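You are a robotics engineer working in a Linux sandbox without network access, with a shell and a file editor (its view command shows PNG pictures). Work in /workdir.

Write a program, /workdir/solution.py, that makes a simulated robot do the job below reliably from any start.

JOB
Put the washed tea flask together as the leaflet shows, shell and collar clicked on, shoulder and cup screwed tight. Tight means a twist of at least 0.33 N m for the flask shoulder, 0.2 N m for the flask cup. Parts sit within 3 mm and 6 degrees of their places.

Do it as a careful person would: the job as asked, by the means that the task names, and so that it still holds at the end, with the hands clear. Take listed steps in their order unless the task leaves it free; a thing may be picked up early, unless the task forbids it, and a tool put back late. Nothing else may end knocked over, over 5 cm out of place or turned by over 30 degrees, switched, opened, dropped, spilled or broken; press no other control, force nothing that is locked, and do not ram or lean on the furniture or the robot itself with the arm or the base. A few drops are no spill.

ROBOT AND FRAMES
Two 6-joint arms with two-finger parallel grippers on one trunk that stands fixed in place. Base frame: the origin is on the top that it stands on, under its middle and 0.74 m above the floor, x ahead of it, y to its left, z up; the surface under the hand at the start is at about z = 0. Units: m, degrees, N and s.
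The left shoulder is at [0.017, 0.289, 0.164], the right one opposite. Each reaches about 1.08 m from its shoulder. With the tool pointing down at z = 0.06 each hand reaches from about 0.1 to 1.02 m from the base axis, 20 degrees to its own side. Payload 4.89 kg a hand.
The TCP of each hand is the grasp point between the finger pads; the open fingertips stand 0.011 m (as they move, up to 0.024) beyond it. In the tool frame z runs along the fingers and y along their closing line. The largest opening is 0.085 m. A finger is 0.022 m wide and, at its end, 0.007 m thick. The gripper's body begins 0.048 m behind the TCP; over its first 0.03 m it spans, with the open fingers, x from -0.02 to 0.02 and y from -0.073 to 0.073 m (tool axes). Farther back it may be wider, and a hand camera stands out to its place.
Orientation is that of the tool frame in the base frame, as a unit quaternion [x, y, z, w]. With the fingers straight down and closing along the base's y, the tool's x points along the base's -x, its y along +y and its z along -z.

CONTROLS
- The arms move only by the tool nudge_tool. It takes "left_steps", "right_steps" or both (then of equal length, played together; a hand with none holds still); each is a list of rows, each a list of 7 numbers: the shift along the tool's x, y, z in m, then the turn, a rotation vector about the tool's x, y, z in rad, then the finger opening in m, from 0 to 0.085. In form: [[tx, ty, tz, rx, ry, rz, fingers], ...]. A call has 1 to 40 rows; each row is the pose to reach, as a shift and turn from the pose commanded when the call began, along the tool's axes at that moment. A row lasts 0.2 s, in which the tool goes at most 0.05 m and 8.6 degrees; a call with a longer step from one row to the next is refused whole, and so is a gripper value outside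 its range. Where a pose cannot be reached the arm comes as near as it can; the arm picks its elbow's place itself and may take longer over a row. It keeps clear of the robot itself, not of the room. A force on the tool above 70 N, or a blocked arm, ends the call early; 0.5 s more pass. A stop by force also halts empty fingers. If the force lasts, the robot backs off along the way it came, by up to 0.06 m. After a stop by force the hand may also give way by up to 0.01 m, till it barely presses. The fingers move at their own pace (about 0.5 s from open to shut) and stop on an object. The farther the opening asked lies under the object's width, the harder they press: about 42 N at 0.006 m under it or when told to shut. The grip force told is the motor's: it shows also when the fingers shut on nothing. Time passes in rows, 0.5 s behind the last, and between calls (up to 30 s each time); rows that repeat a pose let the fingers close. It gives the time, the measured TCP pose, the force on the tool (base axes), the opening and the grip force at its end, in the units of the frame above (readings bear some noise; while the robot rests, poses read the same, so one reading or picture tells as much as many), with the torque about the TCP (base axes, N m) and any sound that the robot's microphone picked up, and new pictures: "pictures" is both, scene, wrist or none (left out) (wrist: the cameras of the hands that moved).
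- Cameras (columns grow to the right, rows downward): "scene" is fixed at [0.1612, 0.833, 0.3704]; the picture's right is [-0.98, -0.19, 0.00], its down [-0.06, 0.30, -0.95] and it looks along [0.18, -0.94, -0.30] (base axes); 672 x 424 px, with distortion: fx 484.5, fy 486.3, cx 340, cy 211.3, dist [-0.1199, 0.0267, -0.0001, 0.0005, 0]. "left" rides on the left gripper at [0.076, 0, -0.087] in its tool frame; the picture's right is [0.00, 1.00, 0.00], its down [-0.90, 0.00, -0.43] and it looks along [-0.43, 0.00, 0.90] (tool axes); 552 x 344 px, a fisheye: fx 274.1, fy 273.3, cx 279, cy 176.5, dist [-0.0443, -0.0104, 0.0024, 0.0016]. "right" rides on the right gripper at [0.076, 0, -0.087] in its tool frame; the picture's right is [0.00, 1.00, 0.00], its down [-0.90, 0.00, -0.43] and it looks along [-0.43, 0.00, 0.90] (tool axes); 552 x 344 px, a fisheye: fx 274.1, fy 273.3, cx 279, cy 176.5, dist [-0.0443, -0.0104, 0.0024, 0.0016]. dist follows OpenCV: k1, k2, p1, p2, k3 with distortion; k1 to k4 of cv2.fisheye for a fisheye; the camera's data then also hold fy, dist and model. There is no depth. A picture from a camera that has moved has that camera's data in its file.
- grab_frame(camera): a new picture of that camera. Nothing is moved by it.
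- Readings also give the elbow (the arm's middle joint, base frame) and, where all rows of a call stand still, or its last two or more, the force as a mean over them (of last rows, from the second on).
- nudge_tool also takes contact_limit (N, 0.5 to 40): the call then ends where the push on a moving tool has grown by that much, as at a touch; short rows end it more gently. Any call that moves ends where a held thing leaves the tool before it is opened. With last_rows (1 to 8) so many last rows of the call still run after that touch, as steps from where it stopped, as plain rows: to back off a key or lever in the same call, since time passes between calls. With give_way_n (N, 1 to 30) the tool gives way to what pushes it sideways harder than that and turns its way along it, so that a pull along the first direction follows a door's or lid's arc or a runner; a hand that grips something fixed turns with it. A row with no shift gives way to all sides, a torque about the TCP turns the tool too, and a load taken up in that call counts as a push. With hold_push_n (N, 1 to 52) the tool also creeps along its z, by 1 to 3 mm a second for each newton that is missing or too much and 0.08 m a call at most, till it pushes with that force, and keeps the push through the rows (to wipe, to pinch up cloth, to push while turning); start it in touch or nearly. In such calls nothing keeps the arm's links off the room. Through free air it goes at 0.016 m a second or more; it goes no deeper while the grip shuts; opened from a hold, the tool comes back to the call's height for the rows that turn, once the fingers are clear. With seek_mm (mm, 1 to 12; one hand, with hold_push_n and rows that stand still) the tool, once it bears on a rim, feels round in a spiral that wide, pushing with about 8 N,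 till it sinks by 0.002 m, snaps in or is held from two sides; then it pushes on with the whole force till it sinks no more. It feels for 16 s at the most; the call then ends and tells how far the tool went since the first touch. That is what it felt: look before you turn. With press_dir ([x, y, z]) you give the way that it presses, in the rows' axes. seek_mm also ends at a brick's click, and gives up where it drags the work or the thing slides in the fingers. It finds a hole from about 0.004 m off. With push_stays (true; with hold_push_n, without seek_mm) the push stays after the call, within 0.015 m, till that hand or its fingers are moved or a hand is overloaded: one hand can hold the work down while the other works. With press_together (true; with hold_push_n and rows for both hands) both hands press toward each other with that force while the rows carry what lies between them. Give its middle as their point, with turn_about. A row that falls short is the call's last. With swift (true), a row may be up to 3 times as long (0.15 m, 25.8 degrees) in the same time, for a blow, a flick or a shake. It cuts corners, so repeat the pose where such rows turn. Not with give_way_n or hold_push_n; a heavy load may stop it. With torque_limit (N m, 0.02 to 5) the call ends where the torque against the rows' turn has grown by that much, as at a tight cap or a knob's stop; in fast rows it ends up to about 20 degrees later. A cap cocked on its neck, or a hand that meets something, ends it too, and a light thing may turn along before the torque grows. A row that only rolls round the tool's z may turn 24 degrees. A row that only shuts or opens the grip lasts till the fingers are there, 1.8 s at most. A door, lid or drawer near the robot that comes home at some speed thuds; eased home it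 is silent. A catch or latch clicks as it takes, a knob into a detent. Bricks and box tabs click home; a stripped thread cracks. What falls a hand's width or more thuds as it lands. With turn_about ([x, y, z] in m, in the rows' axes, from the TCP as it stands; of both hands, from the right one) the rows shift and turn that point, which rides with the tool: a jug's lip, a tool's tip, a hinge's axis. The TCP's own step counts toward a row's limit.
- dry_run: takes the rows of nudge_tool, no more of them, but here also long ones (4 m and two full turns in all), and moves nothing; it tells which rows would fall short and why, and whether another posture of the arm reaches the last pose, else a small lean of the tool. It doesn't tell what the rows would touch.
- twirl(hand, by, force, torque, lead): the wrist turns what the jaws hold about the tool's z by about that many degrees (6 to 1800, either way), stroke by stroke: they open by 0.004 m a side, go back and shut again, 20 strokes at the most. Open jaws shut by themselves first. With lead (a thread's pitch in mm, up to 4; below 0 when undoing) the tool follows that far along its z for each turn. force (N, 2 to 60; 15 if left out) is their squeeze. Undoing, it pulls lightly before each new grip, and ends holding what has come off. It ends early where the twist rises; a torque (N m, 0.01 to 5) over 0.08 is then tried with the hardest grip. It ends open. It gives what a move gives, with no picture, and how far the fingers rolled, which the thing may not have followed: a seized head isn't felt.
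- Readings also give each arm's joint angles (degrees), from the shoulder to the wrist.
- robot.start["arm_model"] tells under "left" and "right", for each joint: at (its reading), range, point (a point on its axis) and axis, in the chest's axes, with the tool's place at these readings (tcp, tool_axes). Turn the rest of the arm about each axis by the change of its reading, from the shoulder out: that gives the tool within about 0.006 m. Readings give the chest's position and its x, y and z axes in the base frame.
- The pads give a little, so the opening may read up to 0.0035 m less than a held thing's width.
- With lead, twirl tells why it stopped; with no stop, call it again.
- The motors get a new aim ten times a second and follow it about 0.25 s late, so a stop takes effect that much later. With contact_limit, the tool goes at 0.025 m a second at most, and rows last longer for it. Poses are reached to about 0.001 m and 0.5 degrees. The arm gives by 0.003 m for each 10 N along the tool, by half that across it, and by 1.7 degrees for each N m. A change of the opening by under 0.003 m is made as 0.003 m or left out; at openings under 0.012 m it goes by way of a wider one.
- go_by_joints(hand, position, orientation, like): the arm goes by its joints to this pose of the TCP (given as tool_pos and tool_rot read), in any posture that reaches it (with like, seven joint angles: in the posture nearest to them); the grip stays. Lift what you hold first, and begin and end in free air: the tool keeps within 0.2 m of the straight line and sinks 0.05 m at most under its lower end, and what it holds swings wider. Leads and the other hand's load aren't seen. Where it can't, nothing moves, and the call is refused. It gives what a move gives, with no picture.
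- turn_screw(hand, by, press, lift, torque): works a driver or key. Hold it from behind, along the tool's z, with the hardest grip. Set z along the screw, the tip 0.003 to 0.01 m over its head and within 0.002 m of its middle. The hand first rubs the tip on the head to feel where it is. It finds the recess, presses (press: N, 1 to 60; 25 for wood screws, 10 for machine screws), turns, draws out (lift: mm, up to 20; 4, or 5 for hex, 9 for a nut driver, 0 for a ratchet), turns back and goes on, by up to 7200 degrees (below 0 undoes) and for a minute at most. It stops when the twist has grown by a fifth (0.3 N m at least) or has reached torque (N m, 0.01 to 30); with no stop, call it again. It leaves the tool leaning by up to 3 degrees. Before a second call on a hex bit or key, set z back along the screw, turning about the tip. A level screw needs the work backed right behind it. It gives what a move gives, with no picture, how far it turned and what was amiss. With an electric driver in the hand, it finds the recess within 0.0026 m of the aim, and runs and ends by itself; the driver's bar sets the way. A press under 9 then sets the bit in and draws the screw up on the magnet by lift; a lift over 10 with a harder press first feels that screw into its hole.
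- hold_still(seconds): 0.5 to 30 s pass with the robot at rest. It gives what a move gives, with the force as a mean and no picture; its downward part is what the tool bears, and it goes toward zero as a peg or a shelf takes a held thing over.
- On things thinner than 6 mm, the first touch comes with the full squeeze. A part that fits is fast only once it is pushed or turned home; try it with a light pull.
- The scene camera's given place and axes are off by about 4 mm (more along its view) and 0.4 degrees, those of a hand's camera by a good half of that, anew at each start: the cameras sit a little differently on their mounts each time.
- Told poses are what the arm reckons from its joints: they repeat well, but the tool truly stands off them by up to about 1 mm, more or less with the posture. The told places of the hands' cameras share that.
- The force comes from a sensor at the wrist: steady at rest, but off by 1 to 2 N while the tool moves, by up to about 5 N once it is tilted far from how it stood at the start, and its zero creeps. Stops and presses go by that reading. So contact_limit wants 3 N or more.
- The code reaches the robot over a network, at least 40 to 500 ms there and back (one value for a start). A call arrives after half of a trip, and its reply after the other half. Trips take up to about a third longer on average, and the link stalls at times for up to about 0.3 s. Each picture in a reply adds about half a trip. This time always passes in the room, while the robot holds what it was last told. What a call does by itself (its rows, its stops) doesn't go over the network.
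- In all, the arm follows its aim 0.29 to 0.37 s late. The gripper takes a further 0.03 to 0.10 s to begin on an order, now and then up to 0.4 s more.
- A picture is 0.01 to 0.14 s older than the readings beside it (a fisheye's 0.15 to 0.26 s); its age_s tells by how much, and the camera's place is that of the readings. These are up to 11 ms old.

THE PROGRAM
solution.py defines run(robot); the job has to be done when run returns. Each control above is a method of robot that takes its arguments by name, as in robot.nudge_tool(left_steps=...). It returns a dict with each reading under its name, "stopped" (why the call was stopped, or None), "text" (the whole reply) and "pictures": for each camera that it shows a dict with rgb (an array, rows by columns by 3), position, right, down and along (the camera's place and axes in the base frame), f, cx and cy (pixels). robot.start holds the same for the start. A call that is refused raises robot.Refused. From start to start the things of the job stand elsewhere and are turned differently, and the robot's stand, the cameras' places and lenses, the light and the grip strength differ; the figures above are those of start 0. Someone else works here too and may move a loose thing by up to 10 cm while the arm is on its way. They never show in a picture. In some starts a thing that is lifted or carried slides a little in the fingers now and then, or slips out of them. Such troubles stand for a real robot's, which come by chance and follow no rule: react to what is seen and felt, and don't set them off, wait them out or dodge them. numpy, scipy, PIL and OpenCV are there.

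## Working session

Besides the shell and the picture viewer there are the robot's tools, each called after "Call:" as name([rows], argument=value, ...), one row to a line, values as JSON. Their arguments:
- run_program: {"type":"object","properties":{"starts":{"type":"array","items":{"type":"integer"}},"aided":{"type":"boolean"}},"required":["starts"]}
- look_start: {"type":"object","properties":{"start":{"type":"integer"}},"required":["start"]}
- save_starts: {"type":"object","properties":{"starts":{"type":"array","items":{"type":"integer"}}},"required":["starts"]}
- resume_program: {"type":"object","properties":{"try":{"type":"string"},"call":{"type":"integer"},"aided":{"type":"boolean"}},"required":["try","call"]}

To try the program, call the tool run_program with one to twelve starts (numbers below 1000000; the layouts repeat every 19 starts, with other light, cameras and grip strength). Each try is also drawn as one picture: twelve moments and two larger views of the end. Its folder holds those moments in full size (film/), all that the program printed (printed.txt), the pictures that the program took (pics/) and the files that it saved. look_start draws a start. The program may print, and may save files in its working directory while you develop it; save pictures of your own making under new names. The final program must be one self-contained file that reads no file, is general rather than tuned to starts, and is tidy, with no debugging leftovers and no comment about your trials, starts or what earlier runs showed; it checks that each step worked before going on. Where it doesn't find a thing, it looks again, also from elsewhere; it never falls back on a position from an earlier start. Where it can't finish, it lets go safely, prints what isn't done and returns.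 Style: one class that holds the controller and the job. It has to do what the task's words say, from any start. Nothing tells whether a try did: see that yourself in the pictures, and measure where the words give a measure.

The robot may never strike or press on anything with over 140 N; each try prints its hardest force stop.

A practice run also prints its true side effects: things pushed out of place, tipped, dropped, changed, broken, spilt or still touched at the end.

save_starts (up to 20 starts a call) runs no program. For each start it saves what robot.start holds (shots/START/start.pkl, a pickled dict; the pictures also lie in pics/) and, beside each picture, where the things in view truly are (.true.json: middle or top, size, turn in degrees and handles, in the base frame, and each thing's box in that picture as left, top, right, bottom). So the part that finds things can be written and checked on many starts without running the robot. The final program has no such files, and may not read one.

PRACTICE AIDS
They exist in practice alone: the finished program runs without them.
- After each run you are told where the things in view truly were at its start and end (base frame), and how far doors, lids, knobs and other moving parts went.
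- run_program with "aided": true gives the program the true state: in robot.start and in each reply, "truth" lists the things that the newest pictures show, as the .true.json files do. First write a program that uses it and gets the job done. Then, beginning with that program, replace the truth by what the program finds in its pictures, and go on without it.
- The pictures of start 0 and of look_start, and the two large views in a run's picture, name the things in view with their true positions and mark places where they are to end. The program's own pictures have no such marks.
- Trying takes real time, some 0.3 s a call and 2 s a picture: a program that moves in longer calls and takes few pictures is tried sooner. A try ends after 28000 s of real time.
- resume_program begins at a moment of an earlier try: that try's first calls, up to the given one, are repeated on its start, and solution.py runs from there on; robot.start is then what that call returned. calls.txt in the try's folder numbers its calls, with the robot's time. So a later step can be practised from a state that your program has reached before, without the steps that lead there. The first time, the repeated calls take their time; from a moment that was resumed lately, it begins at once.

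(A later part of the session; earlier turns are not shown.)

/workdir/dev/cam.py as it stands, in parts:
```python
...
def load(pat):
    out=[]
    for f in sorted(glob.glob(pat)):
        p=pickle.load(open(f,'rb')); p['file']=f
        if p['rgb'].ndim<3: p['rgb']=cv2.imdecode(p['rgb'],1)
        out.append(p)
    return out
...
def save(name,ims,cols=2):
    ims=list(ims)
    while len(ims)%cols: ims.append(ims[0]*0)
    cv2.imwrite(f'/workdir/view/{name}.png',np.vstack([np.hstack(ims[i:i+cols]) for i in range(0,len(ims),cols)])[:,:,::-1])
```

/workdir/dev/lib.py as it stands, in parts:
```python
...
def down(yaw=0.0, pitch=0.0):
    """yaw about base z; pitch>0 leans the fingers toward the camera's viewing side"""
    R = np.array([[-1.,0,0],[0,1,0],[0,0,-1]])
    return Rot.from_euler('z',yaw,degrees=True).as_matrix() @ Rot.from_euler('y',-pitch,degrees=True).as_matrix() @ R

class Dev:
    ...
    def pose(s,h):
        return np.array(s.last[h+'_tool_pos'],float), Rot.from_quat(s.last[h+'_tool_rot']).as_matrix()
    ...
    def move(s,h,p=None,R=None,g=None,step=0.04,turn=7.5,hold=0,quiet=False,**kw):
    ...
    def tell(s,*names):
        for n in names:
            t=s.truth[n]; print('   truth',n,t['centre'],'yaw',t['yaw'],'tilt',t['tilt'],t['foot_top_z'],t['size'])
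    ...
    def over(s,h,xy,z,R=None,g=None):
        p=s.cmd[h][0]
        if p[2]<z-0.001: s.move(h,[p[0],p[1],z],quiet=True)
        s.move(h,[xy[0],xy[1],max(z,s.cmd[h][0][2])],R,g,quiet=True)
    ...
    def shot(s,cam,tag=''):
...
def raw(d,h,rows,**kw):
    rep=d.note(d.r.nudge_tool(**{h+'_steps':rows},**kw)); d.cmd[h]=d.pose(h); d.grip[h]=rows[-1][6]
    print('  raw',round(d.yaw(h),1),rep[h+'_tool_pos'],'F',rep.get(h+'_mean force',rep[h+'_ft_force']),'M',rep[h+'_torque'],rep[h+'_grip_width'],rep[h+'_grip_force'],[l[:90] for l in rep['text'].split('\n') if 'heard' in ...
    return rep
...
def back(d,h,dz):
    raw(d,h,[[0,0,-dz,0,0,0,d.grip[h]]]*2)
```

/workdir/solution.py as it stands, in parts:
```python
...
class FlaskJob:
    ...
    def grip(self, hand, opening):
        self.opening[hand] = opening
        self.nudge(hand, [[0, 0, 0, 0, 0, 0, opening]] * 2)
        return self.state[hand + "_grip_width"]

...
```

View /workdir/view/a.png

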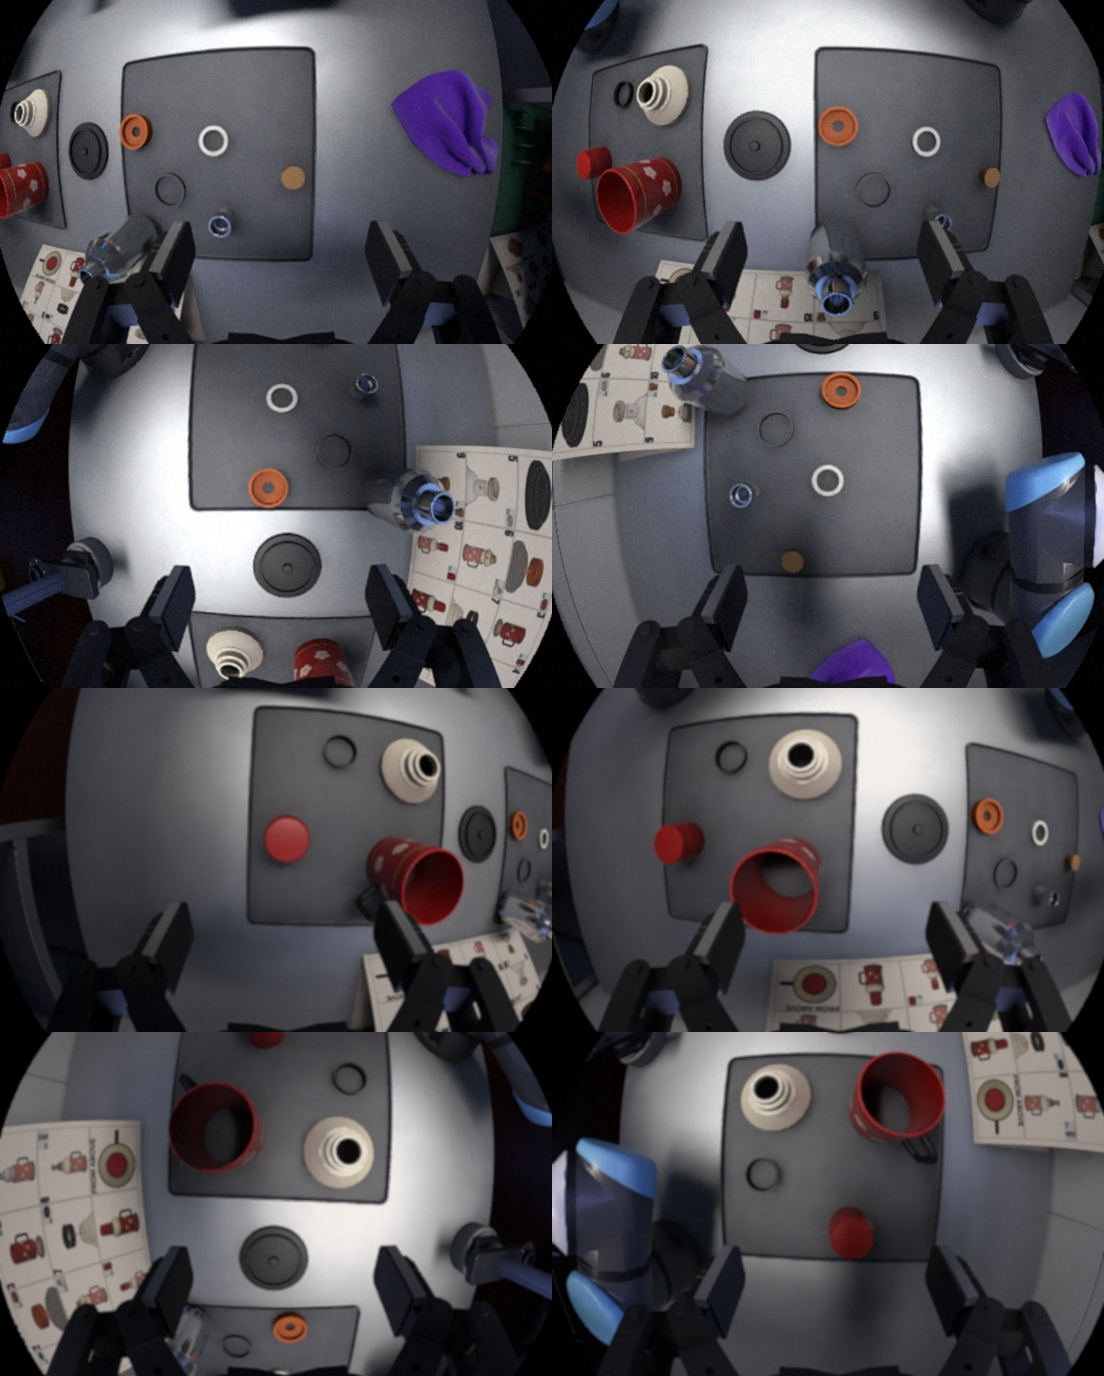

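View /workdir/view/b.png

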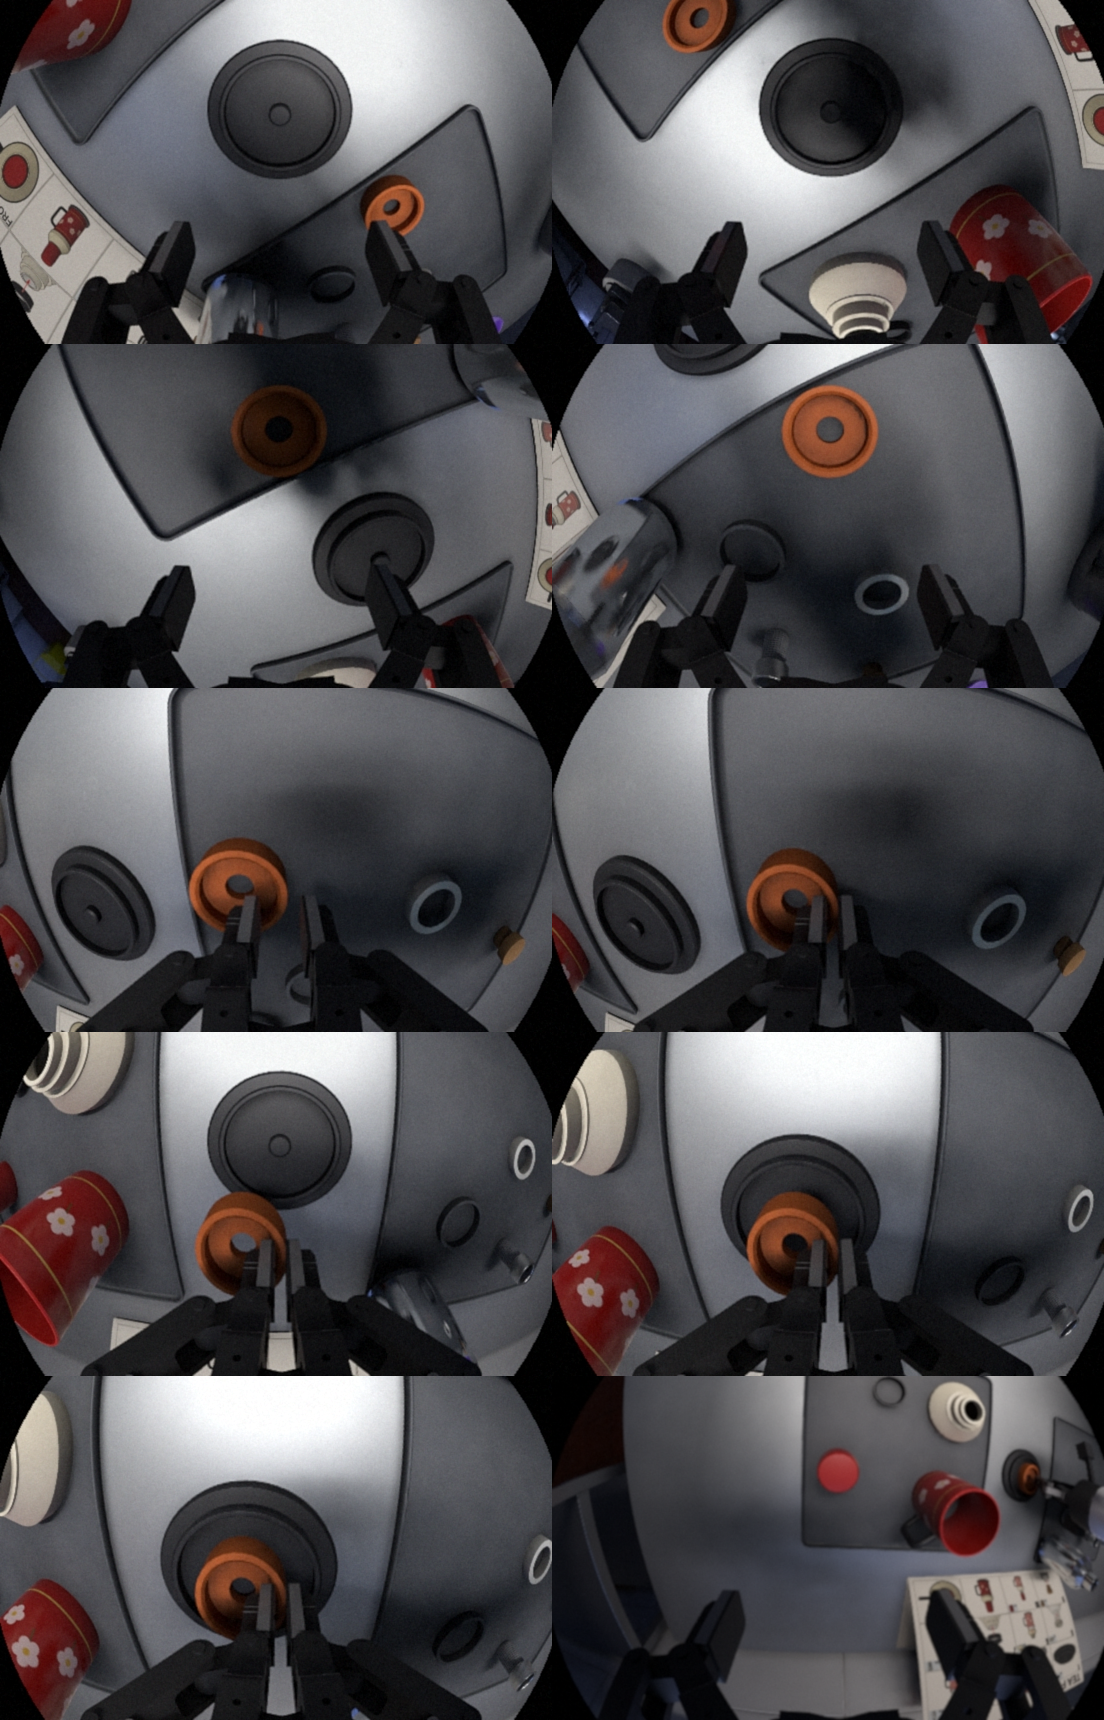

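```bash
cd /workdir; head -24 runs/006_start5/printed.txt | cut -c1-250; head -22 dev/ex4.py; python3 - <<'E'
import sys; sys.path.insert(0,'dev')
from cam import *
P=load('runs/021_start5/shot*.pkl')
ims=[]
for i,(u,v) in ((8,(279,112)),(11,(279,85)),(15,(250,205)),(16,(250,205))):
    im=P[i]['rgb'][v-70:v+70,u-70:u+70]
    ims.append((255*(cv2.resize(im,None,fx=4,fy=4,interpolation=cv2.INTER_CUBIC)/255.)**0.6).astype(np.uint8))
save('a',ims,2)
E
```

```text
t=10.8 left aim=[0.344  0.129  0.0325] at=[0.3436, 0.1293, 0.0327] yaw=-0.0 F=[0.2, 0.1, -0.1] M=[-0.02, 0.03, 0.01] w=0.0803 gf=0.0 | []
t=12.6 left aim=[0.344  0.129  0.0325] at=[0.3434, 0.1294, 0.0323] yaw=0.0 F=[0.0, 0.4, -0.1] M=[-0.04, -0.01, 0.0] w=0.0524 gf=1.5 | ['stopped in row 3 (left hand): the held thing left the tool; the commanded pose is now the measured one']
t=13.9 left aim=[0.3434 0.1294 0.08  ] at=[0.3431, 0.1297, 0.0802] yaw=-0.0 F=[0.2, 0.0, -0.7] M=[-0.01, 0.04, -0.01] w=0.0524 gf=2.2 | []
   truth pad [0.343, 0.129, 0.062] yaw -18.0 tilt 0 [0.052, 0.072] [0.056, 0.056, 0.02]
   truth foot [0.371, 0.005, 0.01] yaw -110.0 tilt 0 [0.0, 0.019] [0.108, 0.108, 0.019]
t=16.9 left aim=[0.372 0.005 0.055] at=[0.3719, 0.0047, 0.0546] yaw=0.0 F=[-0.1, 0.2, -0.1] M=[-0.03, -0.02, 0.0] w=0.0524 gf=1.8 | []
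   truth pad [0.372, 0.005, 0.037] yaw -18.0 tilt 0 [0.026, 0.047] [0.056, 0.056, 0.02]
   truth foot [0.371, 0.005, 0.01] yaw -110.0 tilt 0 [0.0, 0.019] [0.108, 0.108, 0.019]
t=19.4 left aim=[0.372 0.005 0.025] at=[0.3719, 0.005, 0.0431] yaw=0.0 F=[-0.1, 0.2, -0.1] M=[0.03, -0.03, 0.01] w=0.0527 gf=2.8 | ["stopped in row 9 (left hand): the force on the tool changed by as much as was asked; the commanded pose now lies on t
   truth pad [0.372, 0.005, 0.026] yaw -18.0 tilt 1 [0.015, 0.036] [0.056, 0.056, 0.02]
   truth foot [0.371, 0.005, 0.01] yaw -110.0 tilt 0 [0.0, 0.019] [0.108, 0.108, 0.019]
t=21.2 left aim=[0.3719 0.005  0.0431] at=[0.3719, 0.0051, 0.044] yaw=0.0 F=[-0.4, -0.1, 0.0] M=[0.01, -0.06, 0.0] w=0.0645 gf=0.0 | []
t=22.5 left aim=[0.3719 0.005  0.1   ] at=[0.3715, 0.0052, 0.1013] yaw=-0.0 F=[0.1, -0.3, -0.3] M=[0.04, 0.0, -0.01] w=0.0645 gf=0.0 | []
   truth pad [0.371, 0.005, 0.02] yaw -18.0 tilt 0 [0.01, 0.03] [0.056, 0.056, 0.02]
   truth foot [0.371, 0.005, 0.01] yaw -110.0 tilt 0 [0.0, 0.019] [0.108, 0.108, 0.019]
shell [ 0.43025695 -0.18259021] -56.0
t=31.2 right aim=[ 0.3921 -0.2083  0.19  ] at=[0.392, -0.2083, 0.1896] yaw=-56.1 F=[0.1, -0.1, 0.7] M=[0.02, 0.02, 0.01] w=0.0248 gf=0.0 | []
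t=34.4 right aim=[ 0.3921 -0.2083  0.141 ] at=[0.3921, -0.2086, 0.1412] yaw=-56.1 F=[0.4, 0.1, 0.8] M=[-0.01, 0.06, 0.01] w=0.0248 gf=0.1 | []
t=36.1 right aim=[ 0.3921 -0.2083  0.141 ] at=[0.3921, -0.2085, 0.1413] yaw=-56.1 F=[0.1, 0.5, 1.0] M=[-0.02, 0.03, 0.02] w=0.004 gf=38.5 | []
t=37.8 right aim=[ 0.3921 -0.2083  0.2   ] at=[0.3921, -0.2081, 0.2003] yaw=-56.1 F=[0.6, -0.2, -0.4] M=[0.02, 0.13, 0.01] w=0.004 gf=38.1 | []
   truth shell [0.441, -0.201, 0.131] yaw -56.0 tilt 0 [0.063, 0.198] [0.136, 0.094, 0.135]
off [0.03713573 0.02472287]
yaw -56.0 turn 166.0
t=46.9 right aim=[0.413 0.02  0.175] at=[0.413, 0.0205, 0.1755] yaw=110.0 F=[0.8, -0.3, -0.1] M=[0.06, 0.06, 0.0] w=0.004 gf=37.8 | []
def run(robot):
    d=Dev(robot)
    for h,sg in (('left',1),('right',-1)):
        d.over(h,[0.42,0.3*sg],0.33,down())
    h='left'
    d.shot(h,'ov')
    c=d.axis('pad')
    d.over(h,c,0.2,g=0.08); d.z(h,0.08,quiet=True,hold=1); d.shot(h,'pad')
    d.z(h,0.012+tip(0.054),hold=1); d.move(h,g=0.052,hold=2)
    d.z(h,0.08,hold=1); d.shot(h,'padheld'); d.tell('pad','foot')
    off=d.axis('pad')-c
    f=d.axis('foot')
    d.move(h,[*(f-off),0.08],quiet=True); d.z(h,0.055,hold=1); d.shot(h,'padover'); d.tell('pad','foot')
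    d.z(h,0.025,contact_limit=4,step=0.002,hold=1); d.shot(h,'padon'); d.tell('pad','foot')
    d.move(h,g=0.064,hold=2); d.z(h,0.1,hold=1); d.shot(h,'padrel'); d.tell('pad','foot')
    d.over(h,[0.42,0.3],0.33,down(),g=0.085)
    h='right'
    c=d.axis('shell'); a=d.truth['shell']['yaw']; print('shell',c,a)
    # pinch a quarter turn from the handle
    pin=a-90
    yaw=(pin+90+90)%180-90
    u=np.array([np.cos(np.radians(pin)),np.sin(np.radians(pin))])
```

View /workdir/view/a.png

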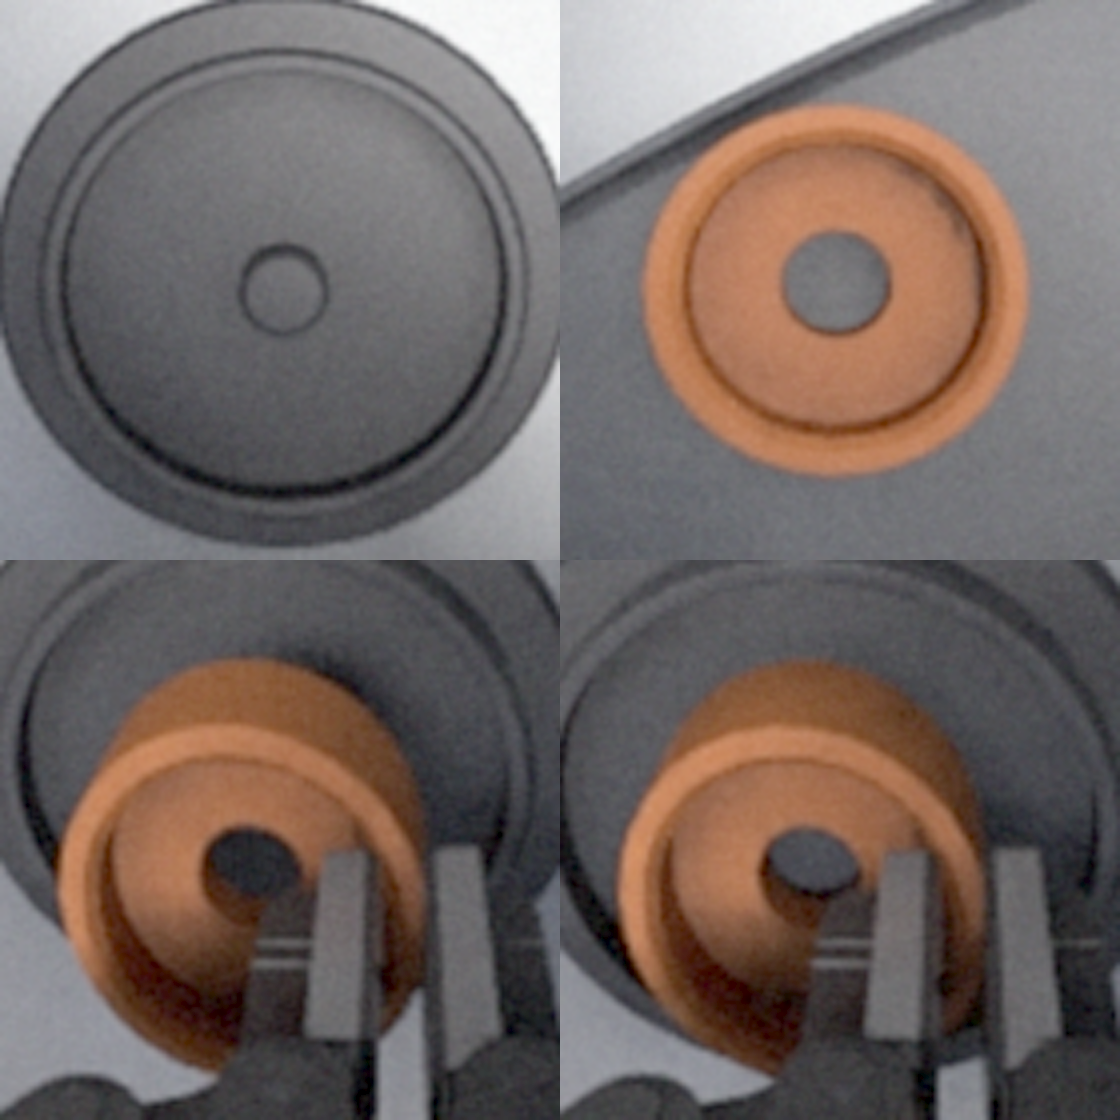

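```bash
cd /workdir; sed -n 66,82p runs/021_start5/calls.txt; cat > dev/ex15.py <<'E'
def run(robot):
    d=Dev(robot)
    h='left'
    d.grip[h]=0.0
    d.shot(h,'a'); d.tell('pad','foot')
    p0=d.pose(h)[0]; print(p0)
    for dx,dy in ((0,0),(0,0.6),(0.6,0.3),(-0.6,0.3),(0,-0.6)):
        d.cmd[h]=d.pose(h)
        d.move(h,[p0[0]+dx/1e3,p0[1]+dy/1e3,0.061],hold=2,quiet=True); d.cmd[h]=d.pose(h)
        d.move(h,[p0[0]+dx/1e3,p0[1]+dy/1e3,0.061],hold=2,quiet=True)
        print(dx,dy)
        for k in range(9):
            rep=raw(d,h,[[0,0,0.0015,0,0,0,0]]*3)
            if rep[h+'_ft_force'][2]>12: break
        d.shot(h,'a'); d.tell('pad','foot')
        back(d,h,0.0015*(k+1))
E
cat dev/lib.py dev/ex15.py > solution.py
```

```text
66 110.8 s nudge_tool
67 112.0 s nudge_tool
68 113.1 s nudge_tool
69 114.2 s nudge_tool
70 115.4 s nudge_tool
71 116.8 s nudge_tool
72 118.0 s nudge_tool
73 119.1 s nudge_tool
74 120.3 s nudge_tool
75 121.4 s nudge_tool
76 122.9 s nudge_tool
77 124.0 s nudge_tool
78 125.2 s nudge_tool
79 126.3 s nudge_tool
80 127.5 s nudge_tool
81 128.9 s nudge_tool
82 130.1 s nudge_tool
```

Call:
resume_program(try="021_start5", call=65, aided=true)

```text
start 5: the program ran to its end; ended at 189 s after 65 calls; force stops 0; side effects: teaflask pad is still touched; picture: runs/022_start5/film.png
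truly, at the start (base frame, m): flask foot middle [0.371, 0.005, 0.01], turned -110.0 degrees; liner pad middle [0.344, 0.129, 0.014], turned -19.0 degrees; flask liner middle [0.514, 0.124, 0.097], turned -58.0 degrees; neck seal middle [0.365, 0.263, 0.01], turned 24.0 degrees; tea strainer middle [0.479, 0.278, 0.035], turned -45.0 degrees; flask cork middle [0.417, 0.379, 0.02], turned 39.0 degrees; flask shell middle [0.442, -0.2, 0.072], turned -56.0 degrees; flask shoulder middle [0.277, -0.159, 0.039], turned -92.0 degrees; pouring collar middle [0.257, -0.273, 0.012], turned -92.0 degrees; flask cup middle [0.384, -0.353, 0.039], turned 104.0 degrees; grey draining tray middle [0.359, -0.248, 0.006], turned -92.0 degrees; grey draining tray middle [0.392, 0.254, 0.007], turned -90.0 degrees; tea flask leaflet middle [0.68, -0.008, 0.133], turned -89.0 degrees
truly, at the end (base frame, m): flask foot middle [0.37, 0.006, 0.01], turned -108.0 degrees; liner pad middle [0.37, 0.002, 0.036], turned -19.0 degrees; flask liner middle [0.514, 0.124, 0.097], turned -58.0 degrees; neck seal middle [0.365, 0.263, 0.01], turned 24.0 degrees; tea strainer middle [0.479, 0.278, 0.035], turned -45.0 degrees; flask cork middle [0.417, 0.379, 0.02], turned 39.0 degrees; flask shell middle [0.442, -0.2, 0.072], turned -56.0 degrees; flask shoulder middle [0.277, -0.159, 0.039], turned -92.0 degrees; pouring collar middle [0.257, -0.273, 0.012], turned -92.0 degrees; flask cup middle [0.384, -0.353, 0.039], turned 104.0 degrees; grey draining tray middle [0.392, 0.254, 0.007], turned -90.0 degrees; grey draining tray middle [0.359, -0.248, 0.006], turned -92.0 degrees; tea flask leaflet middle [0.68, -0.008, 0.133], turned -89.0 degrees
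-0.19, 0.04, -0.06] 0.0068 40.7 []
   truth pad [0.37, 0.004, 0.026] yaw -20.0 tilt 8 [0.011, 0.041] [0.056, 0.056, 0.02]
   truth foot [0.37, 0.006, 0.01] yaw -109.0 tilt 0 [0.0, 0.019] [0.108, 0.108, 0.019]
  raw -0.1 [0.3714, 0.0281, 0.0614] F [-0.4, 0.4, -0.7] M [-0.05, -0.08, -0.01] 0.0068 41.1 []
-0.6 0.3
  raw -0.1 [0.3704, 0.0287, 0.059] F [-0.23, 0.08, -0.41] M [-0.02, -0.06, -0.01] 0.0068 41.1 []
  raw -0.1 [0.3704, 0.0286, 0.0577] F [-0.29, 0.33, -0.43] M [-0.04, -0.06, -0.01] 0.0068 41.0 []
  raw -0.1 [0.3703, 0.0287, 0.0568] F [-0.39, 0.47, -0.57] M [-0.04, -0.06, -0.01] 0.0068 40.4 []
  raw -0.1 [0.3705, 0.0284, 0.0543] F [-0.39, 0.2, -0.28] M [-0.01, -0.09, -0.01] 0.0068 40.4 []
  raw -0.1 [0.3707, 0.0288, 0.0533] F [-0.21, 0.22, 0.05] M [-0.02, -0.04, 0.0] 0.0068 41.1 []
  raw -0.1 [0.3705, 0.0283, 0.0524] F [-0.37, -0.12, 0.74] M [-0.06, -0.07, -0.01] 0.0068 41.1 []
  raw -0.2 [0.3706, 0.0282, 0.0521] F [-1.19, 0.85, 4.98] M [-0.15, -0.02, -0.03] 0.0068 40.8 []
  raw -0.2 [0.3706, 0.0282, 0.052] F [-2.08, 2.05, 8.04] M [-0.2, 0.03, -0.07] 0.0068 41.1 []
  raw -0.2 [0.3705, 0.0289, 0.0509] F [-1.82, 2.67, 10.44] M [-0.14, 0.02, -0.07] 0.0068 41.0 []
   truth pad [0.37, 0.004, 0.026] yaw -20.0 tilt 9 [0.011, 0.041] [0.056, 0.056, 0.02]
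   truth foot [0.37, 0.006, 0.01] yaw -108.0 tilt 0 [0.0, 0.019] [0.108, 0.108, 0.019]
  raw -0.1 [0.3699, 0.0283, 0.0608] F [-0.3, 0.4, -0.8] M [-0.05, -0.05, -0.02] 0.0068 40.7 []
0 -0.6
  raw -0.1 [0.3712, 0.0266, 0.0604] F [-0.58, 0.09, -0.54] M [-0.01, -0.07, -0.01] 0.0068 41.1 []
  raw -0.1 [0.371, 0.0265, 0.058] F [-0.49, 0.07, -0.76] M [0.0, -0.08, -0.01] 0.0068 40.8 []
  raw -0.1 [0.371, 0.0264, 0.0569] F [-0.76, 0.13, -0.38] M [-0.01, -0.13, -0.01] 0.0068 40.8 []
  raw -0.1 [0.3711, 0.0266, 0.0548] F [-0.52, 0.12, 0.02] M [0.02, -0.07, -0.01] 0.0068 41.1 []
  raw -0.1 [0.3711, 0.0266, 0.0548] F [-0.81, 0.6, 2.72] M [-0.02, -0.05, -0.02] 0.0068 40.5 []
  raw -0.2 [0.3712, 0.0265, 0.0548] F [-1.29, 1.1, 5.29] M [-0.04, -0.01, -0.03] 0.0068 41.0 []
  raw -0.2 [0.3714, 0.0265, 0.0547] F [-2.24, 2.18, 10.29] M [-0.06, 0.03, -0.04] 0.0068 41.0 []
  raw -0.1 [0.3715, 0.0265, 0.0546] F [-0.96, 1.5, 12.3] M [-0.11, -0.04, -0.02] 0.0068 41.3 []
   truth pad [0.371, 0.002, 0.029] yaw -19.0 tilt 8 [0.014, 0.044] [0.056, 0.056, 0.02]
   truth foot [0.37, 0.006, 0.01] yaw -108.0 tilt 0 [0.0, 0.019] [0.108, 0.108, 0.019]
  raw -0.1 [0.3703, 0.0268, 0.0614] F [-0.2, 0.4, -0.6] M [-0.05, -0.03, -0.02] 0.0068 41.2 []
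```

```bash
cd /workdir; cat runs/022_start5/printed.txt | cut -c1-200
```

```text
   truth pad [0.371, 0.004, 0.036] yaw -20.0 tilt 1 [0.025, 0.046] [0.056, 0.056, 0.02]
   truth foot [0.371, 0.005, 0.01] yaw -110.0 tilt 0 [0.0, 0.019] [0.108, 0.108, 0.019]
[0.3708 0.0278 0.0651]
0 0
  raw -0.1 [0.3708, 0.0279, 0.0599] F [-0.45, 0.05, 0.06] M [0.0, -0.07, 0.01] 0.0065 41.1 []
  raw -0.1 [0.3709, 0.0279, 0.0576] F [-0.32, 0.09, 0.01] M [-0.02, -0.03, 0.01] 0.0065 40.4 []
  raw -0.1 [0.371, 0.0279, 0.0573] F [-0.42, 0.51, 2.17] M [-0.04, -0.05, 0.01] 0.0065 41.0 []
  raw -0.1 [0.3711, 0.0279, 0.0572] F [-0.97, 1.41, 5.72] M [-0.12, -0.02, -0.01] 0.0065 40.8 []
  raw -0.1 [0.371, 0.0284, 0.0565] F [-1.45, 2.47, 7.61] M [-0.12, -0.01, -0.03] 0.0065 40.8 []
  raw -0.1 [0.3713, 0.0284, 0.0553] F [-0.83, 3.8, 8.6] M [-0.09, -0.1, 0.02] 0.0065 41.5 []
  raw -0.1 [0.3713, 0.0282, 0.0544] F [-1.03, 5.23, 10.0] M [-0.11, -0.07, 0.0] 0.0065 40.9 []
  raw -0.2 [0.3717, 0.0275, 0.0518] F [-0.98, 1.17, 8.01] M [-0.21, -0.04, -0.02] 0.0068 40.7 []
  raw -0.2 [0.3716, 0.028, 0.0514] F [-0.52, 2.07, 9.3] M [-0.17, -0.04, -0.01] 0.0068 41.6 []
   truth pad [0.371, 0.003, 0.026] yaw -20.0 tilt 8 [0.011, 0.041] [0.056, 0.056, 0.02]
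   truth foot [0.371, 0.005, 0.01] yaw -110.0 tilt 0 [0.0, 0.019] [0.108, 0.108, 0.019]
  raw -0.1 [0.3707, 0.0279, 0.0612] F [-0.7, -0.1, -0.4] M [0.0, -0.12, -0.01] 0.0068 41.0 []
0 0.6
  raw -0.1 [0.3714, 0.0286, 0.0589] F [-0.49, -0.05, -0.19] M [0.01, -0.06, -0.01] 0.0068 40.9 []
  raw -0.1 [0.3714, 0.0286, 0.0577] F [-0.46, 0.09, -0.11] M [-0.04, -0.09, -0.01] 0.0068 40.6 []
  raw -0.1 [0.3712, 0.0286, 0.0567] F [-0.55, -0.02, -0.24] M [0.0, -0.11, -0.01] 0.0068 41.1 []
  raw -0.1 [0.3712, 0.0286, 0.0544] F [-0.21, -0.16, -0.01] M [0.03, -0.05, 0.0] 0.0068 41.0 []
  raw -0.1 [0.3712, 0.0285, 0.0535] F [-0.3, -0.3, 0.19] M [0.05, -0.05, 0.0] 0.0068 40.4 []
  raw -0.1 [0.3712, 0.0282, 0.053] F [-0.48, -0.79, 1.74] M [-0.03, -0.02, 0.0] 0.0068 40.8 []
  raw -0.1 [0.371, 0.0283, 0.0526] F [0.06, -1.31, 4.28] M [-0.14, -0.06, 0.02] 0.0068 41.0 []
  raw -0.3 [0.3713, 0.0284, 0.0524] F [-3.13, -1.31, 7.72] M [-0.21, 0.08, -0.07] 0.0068 40.7 []
  raw -0.2 [0.3713, 0.0284, 0.0515] F [-3.12, 2.67, 11.98] M [-0.21, 0.07, -0.07] 0.0068 41.0 []
   truth pad [0.371, 0.003, 0.026] yaw -20.0 tilt 9 [0.011, 0.042] [0.056, 0.056, 0.02]
   truth foot [0.37, 0.005, 0.01] yaw -109.0 tilt 0 [0.0, 0.019] [0.108, 0.108, 0.019]
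  raw -0.1 [0.3706, 0.0289, 0.0603] F [-0.7, 0.3, -0.4] M [-0.04, -0.11, -0.01] 0.0068 41.0 []
0.6 0.3
  raw -0.1 [0.371, 0.0284, 0.0599] F [-0.67, 0.1, -0.15] M [0.0, -0.13, -0.01] 0.0068 41.0 []
  raw -0.1 [0.3711, 0.0284, 0.0588] F [-0.41, 0.14, -0.14] M [-0.03, -0.05, 0.0] 0.0068 41.5 []
  raw -0.1 [0.371, 0.0285, 0.0565] F [-0.2, 0.24, -0.07] M [-0.03, -0.04, -0.01] 0.0068 40.7 []
  raw -0.1 [0.3707, 0.0286, 0.0553] F [-0.43, 0.04, -0.14] M [-0.03, -0.08, 0.0] 0.0068 40.7 []
  raw -0.1 [0.3711, 0.0283, 0.0541] F [-0.33, 0.1, -0.11] M [0.0, -0.06, 0.0] 0.0068 41.2 []
  raw -0.1 [0.371, 0.0286, 0.0526] F [-0.57, 0.89, 1.24] M [-0.02, -0.04, 0.01] 0.0068 41.0 []
  raw -0.2 [0.371, 0.0287, 0.0521] F [-1.2, 2.07, 4.35] M [-0.1, 0.0, -0.01] 0.0068 40.4 []
  raw -0.3 [0.371, 0.0285, 0.0517] F [-4.01, 3.74, 8.8] M [-0.14, 0.08, -0.08] 0.0068 41.0 []
  raw -0.3 [0.3709, 0.0286, 0.0514] F [-3.4, 3.38, 10.58] M [-0.19, 0.04, -0.06] 0.0068 40.7 []
   truth pad [0.37, 0.004, 0.026] yaw -20.0 tilt 8 [0.011, 0.041] [0.056, 0.056, 0.02]
   truth foot [0.37, 0.006, 0.01] yaw -109.0 tilt 0 [0.0, 0.019] [0.108, 0.108, 0.019]
  raw -0.1 [0.3714, 0.0281, 0.0614] F [-0.4, 0.4, -0.7] M [-0.05, -0.08, -0.01] 0.0068 41.1 []
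-0.6 0.3
  raw -0.1 [0.3704, 0.0287, 0.059] F [-0.23, 0.08, -0.41] M [-0.02, -0.06, -0.01] 0.0068 41.1 []
  raw -0.1 [0.3704, 0.0286, 0.0577] F [-0.29, 0.33, -0.43] M [-0.04, -0.06, -0.01] 0.0068 41.0 []
  raw -0.1 [0.3703, 0.0287, 0.0568] F [-0.39, 0.47, -0.57] M [-0.04, -0.06, -0.01] 0.0068 40.4 []
  raw -0.1 [0.3705, 0.0284, 0.0543] F [-0.39, 0.2, -0.28] M [-0.01, -0.09, -0.01] 0.0068 40.4 []
  raw -0.1 [0.3707, 0.0288, 0.0533] F [-0.21, 0.22, 0.05] M [-0.02, -0.04, 0.0] 0.0068 41.1 []
  raw -0.1 [0.3705, 0.0283, 0.0524] F [-0.37, -0.12, 0.74] M [-0.06, -0.07, -0.01] 0.0068 41.1 []
  raw -0.2 [0.3706, 0.0282, 0.0521] F [-1.19, 0.85, 4.98] M [-0.15, -0.02, -0.03] 0.0068 40.8 []
  raw -0.2 [0.3706, 0.0282, 0.052] F [-2.08, 2.05, 8.04] M [-0.2, 0.03, -0.07] 0.0068 41.1 []
  raw -0.2 [0.3705, 0.0289, 0.0509] F [-1.82, 2.67, 10.44] M [-0.14, 0.02, -0.07] 0.0068 41.0 []
   truth pad [0.37, 0.004, 0.026] yaw -20.0 tilt 9 [0.011, 0.041] [0.056, 0.056, 0.02]
   truth foot [0.37, 0.006, 0.01] yaw -108.0 tilt 0 [0.0, 0.019] [0.108, 0.108, 0.019]
  raw -0.1 [0.3699, 0.0283, 0.0608] F [-0.3, 0.4, -0.8] M [-0.05, -0.05, -0.02] 0.0068 40.7 []
0 -0.6
  raw -0.1 [0.3712, 0.0266, 0.0604] F [-0.58, 0.09, -0.54] M [-0.01, -0.07, -0.01] 0.0068 41.1 []
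  raw -0.1 [0.371, 0.0265, 0.058] F [-0.49, 0.07, -0.76] M [0.0, -0.08, -0.01] 0.0068 40.8 []
  raw -0.1 [0.371, 0.0264, 0.0569] F [-0.76, 0.13, -0.38] M [-0.01, -0.13, -0.01] 0.0068 40.8 []
  raw -0.1 [0.3711, 0.0266, 0.0548] F [-0.52, 0.12, 0.02] M [0.02, -0.07, -0.01] 0.0068 41.1 []
  raw -0.1 [0.3711, 0.0266, 0.0548] F [-0.81, 0.6, 2.72] M [-0.02, -0.05, -0.02] 0.0068 40.5 []
  raw -0.2 [0.3712, 0.0265, 0.0548] F [-1.29, 1.1, 5.29] M [-0.04, -0.01, -0.03] 0.0068 41.0 []
  raw -0.2 [0.3714, 0.0265, 0.0547] F [-2.24, 2.18, 10.29] M [-0.06, 0.03, -0.04] 0.0068 41.0 []
  raw -0.1 [0.3715, 0.0265, 0.0546] F [-0.96, 1.5, 12.3] M [-0.11, -0.04, -0.02] 0.0068 41.3 []
   truth pad [0.371, 0.002, 0.029] yaw -19.0 tilt 8 [0.014, 0.044] [0.056, 0.056, 0.02]
   truth foot [0.37, 0.006, 0.01] yaw -108.0 tilt 0 [0.0, 0.019] [0.108, 0.108, 0.019]
  raw -0.1 [0.3703, 0.0268, 0.0614] F [-0.2, 0.4, -0.6] M [-0.05, -0.03, -0.02] 0.0068 41.2 []
```

```bash
cd /workdir; cat > dev/ex16.py <<'E'
def run(robot):
    d=Dev(robot)
    rng=np.random.default_rng(0)
    for h,sg in (('left',1),('right',-1)):
        d.over(h,[0.40,0.36*sg],0.35,down())
    for h,sg in (('left',1),('right',-1)):
        d.move(h,[0.33,0.0,0.35],quiet=True); d.move(h,[0.33,0.0,0.27],quiet=True,hold=2)
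        c=d.cmd[h][0].copy()
        for ax in range(3):
            out=[]
            for k in list(range(1,7))+list(range(5,-7,-1))+list(range(-5,1)):
                p=c.copy(); p[ax]+=k*0.0003
                d.move(h,p,quiet=True,hold=1); out.append(np.round((d.pose(h)[0]-c)*1e3,1))
            print(h,'axis',ax); print(np.array(out).T)
        for hold in (0,1,2,4):
            out=[]
            for k in range(6):
                d.move(h,c+[0,0,0.015],quiet=True); d.move(h,c,quiet=True,hold=hold,step=0.003); out.append(np.round((d.pose(h)[0]-c)*1e3,1))
            print('repeat hold',hold); print(np.array(out).T)
        d.over(h,[0.40,0.36*sg],0.35,down())
E
sed -i '1a np.set_printoptions(linewidth=200,suppress=True)' dev/lib.py; cat dev/lib.py dev/ex16.py > solution.py
```

```text
(no output)
```

Call:
run_program(starts=[5], aided=true)

```text
start 5: the program ran to its end; ended at 343 s after 252 calls; force stops 0; side effects: none; picture: runs/023_start5/film.png
truly, at the start (base frame, m): flask foot middle [0.371, 0.005, 0.01], turned -110.0 degrees; liner pad middle [0.344, 0.129, 0.014], turned -19.0 degrees; flask liner middle [0.514, 0.124, 0.097], turned -58.0 degrees; neck seal middle [0.365, 0.263, 0.01], turned 24.0 degrees; tea strainer middle [0.479, 0.278, 0.035], turned -45.0 degrees; flask cork middle [0.417, 0.379, 0.02], turned 39.0 degrees; flask shell middle [0.442, -0.2, 0.072], turned -56.0 degrees; flask shoulder middle [0.277, -0.159, 0.039], turned -92.0 degrees; pouring collar middle [0.257, -0.273, 0.012], turned -92.0 degrees; flask cup middle [0.384, -0.353, 0.039], turned 104.0 degrees; grey draining tray middle [0.359, -0.248, 0.006], turned -92.0 degrees; grey draining tray middle [0.392, 0.254, 0.007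], turned -90.0 degrees; tea flask leaflet middle [0.68, -0.008, 0.133], turned -89.0 degrees
truly, at the end (base frame, m): flask foot middle [0.371, 0.005, 0.01], turned -110.0 degrees; liner pad middle [0.344, 0.129, 0.014], turned -19.0 degrees; flask liner middle [0.514, 0.124, 0.097], turned -58.0 degrees; neck seal middle [0.365, 0.263, 0.01], turned 24.0 degrees; tea strainer middle [0.479, 0.278, 0.035], turned -45.0 degrees; flask cork middle [0.417, 0.379, 0.02], turned 39.0 degrees; flask shell middle [0.442, -0.2, 0.072], turned -56.0 degrees; flask shoulder middle [0.277, -0.159, 0.039], turned -92.0 degrees; pouring collar middle [0.257, -0.273, 0.012], turned -92.0 degrees; flask cup middle [0.384, -0.353, 0.039], turned 104.0 degrees; grey draining tray middle [0.392, 0.254, 0.007], turned -90.0 degrees; grey draining tray middle [0.359, -0.248, 0.006], turned -92.0 degrees
-0.2 -0.3 -0.5 -0.5 -0.5 -0.5 -0.5 -0.4 -0.4 -0.5 -0.5]]
left axis 2
[[-0.3 -0.3 -0.3 -0.2 -0.2 -0.2 -0.2 -0.2 -0.2 -0.2 -0.2 -0.2 -0.1 -0.1 -0.1 -0.1 -0.1 -0.1 -0.1 -0.1 -0.4 -0.3 -0.4 -0.3]
 [-0.2 -0.2 -0.2 -0.2 -0.2 -0.2 -0.2 -0.2 -0.2 -0.3 -0.3 -0.3 -0.2 -0.2 -0.2 -0.5 -0.5 -0.5 -0.5 -0.5 -0.3 -0.3 -0.3 -0.3]
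 [ 0.7  0.6  0.6  1.7  1.6  1.6  1.6  1.6  1.6  0.5  0.5  0.5 -0.5 -0.5 -0.5 -1.5 -1.5 -1.5 -1.5 -1.5 -0.7 -0.7 -0.7 -0.7]]
repeat hold 0
[[-0.1  0.3  0.3  0.4  0.3  0.2]
 [-0.3  0.2  0.   0.   0.  -0.1]
 [-0.6 -0.2 -0.3 -0.4 -0.2  0.2]]
repeat hold 1
[[-0.1 -0.2 -0.2 -0.3  0.2  0. ]
 [-0.  -0.4 -0.1 -0.6 -0.5 -0.4]
 [ 0.1 -0.3  0.2  0.5 -0.1 -0.1]]
repeat hold 2
[[-0.1  0.1  0.  -0.2  0.2 -0.2]
 [-0.5 -0.4 -0.3 -0.5 -0.5 -0.2]
 [-0.3  0.3 -0.3  0.2 -0.3  0.4]]
repeat hold 4
[[-0.1 -0.1 -0.1  0.  -0.1 -0.1]
 [-0.2 -0.3 -0.6 -0.6 -0.3 -0.4]
 [-0.3  0.4 -0.3  0.   0.2  0.2]]
right axis 0
[[-0.1  0.3  1.4  1.3  1.3  1.3  1.3  1.3  1.3  1.3  0.3 -0.1 -0.1 -0.8 -0.8 -0.8 -0.8 -2.6 -0.9 -1.  -1.  -1.  -0.3 -0.3]
 [-0.4  0.4  0.   0.1  0.1  0.1  0.   0.   0.1  0.1  0.7 -0.6 -0.5  0.   0.   0.   0.  -0.3  0.1  0.1  0.1  0.1 -0.5 -0.5]
 [ 0.5  0.4  0.4  0.4  0.4  0.4  0.4  0.4  0.4  0.4  0.1  0.2  0.2  0.3  0.4  0.4  0.4  0.3  0.   0.   0.   0.   0.3  0.4]]
right axis 1
[[ 0.1  0.1  0.1  0.1 -0.1 -0.1 -0.1 -0.1 -0.5 -0.5  0.3  0.   0.   0.   0.  -0.5 -0.5  0.4  0.4  0.4 -0.3 -0.3 -0.3 -0.3]
 [ 0.6  0.6  0.6  0.5  1.8  1.8  1.8  1.8  0.9  0.9  0.5 -0.6 -0.5 -0.5 -0.5 -1.2 -1.2 -1.5 -1.5 -1.5 -0.3 -0.3 -0.3 -0.3]
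 [ 0.1  0.1  0.1  0.1  0.1  0.2  0.1  0.2  0.   0.  -0.2  0.   0.   0.   0.  -0.3 -0.3 -0.1 -0.1 -0.1  0.   0.   0.   0. ]]
right axis 2
[[-0.3 -0.3 -0.3 -0.1 -0.1 -0.1 -0.1 -0.1 -0.1  0.   0.   0.  -0.1 -0.1 -0.1 -0.1 -0.3 -0.3 -0.3 -0.3 -0.5 -0.4 -0.5 -0.4]
 [-0.4 -0.4 -0.4 -0.4 -0.4 -0.4 -0.4 -0.4 -0.4 -0.5 -0.5 -0.5 -0.5 -0.5 -0.5 -0.5 -0.6 -0.6 -0.6 -0.6 -0.3 -0.3 -0.3 -0.5]
 [ 0.9  0.9  0.9  1.7  1.6  1.7  1.7  1.7  1.6  1.   1.   1.  -0.2 -0.1 -0.1 -0.1 -1.4 -1.4 -1.4 -1.3 -0.2 -0.2 -0.2  0.4]]
repeat hold 0
[[-0.2  0.2  0.  -0.1  0.   0.1]
 [-0.1  0.2  0.1  0.3  0.1  0.5]
 [ 0.5  0.3  0.3  0.1  0.2  0.3]]
repeat hold 1
[[-0.2  0.1 -0.1  0.3  0.   0.2]
 [ 0.4  0.4  0.5  0.2  0.2  0.2]
 [-0.2  0.   0.6 -0.2  0.3  0.4]]
repeat hold 2
[[ 0.  -0.2 -0.1 -0.1 -0.2  0.1]
 [ 0.2  0.1  0.4  0.6  0.6  0.6]
 [ 0.5  0.5  0.2  0.6  0.   0.2]]
repeat hold 4
[[-0.4 -0.3 -0.2 -0.3  0.4  0.2]
 [ 0.1  0.1  0.1  0.4  0.  -0. ]
 [ 0.8  0.2  0.3  0.4  0.6  0. ]]
```

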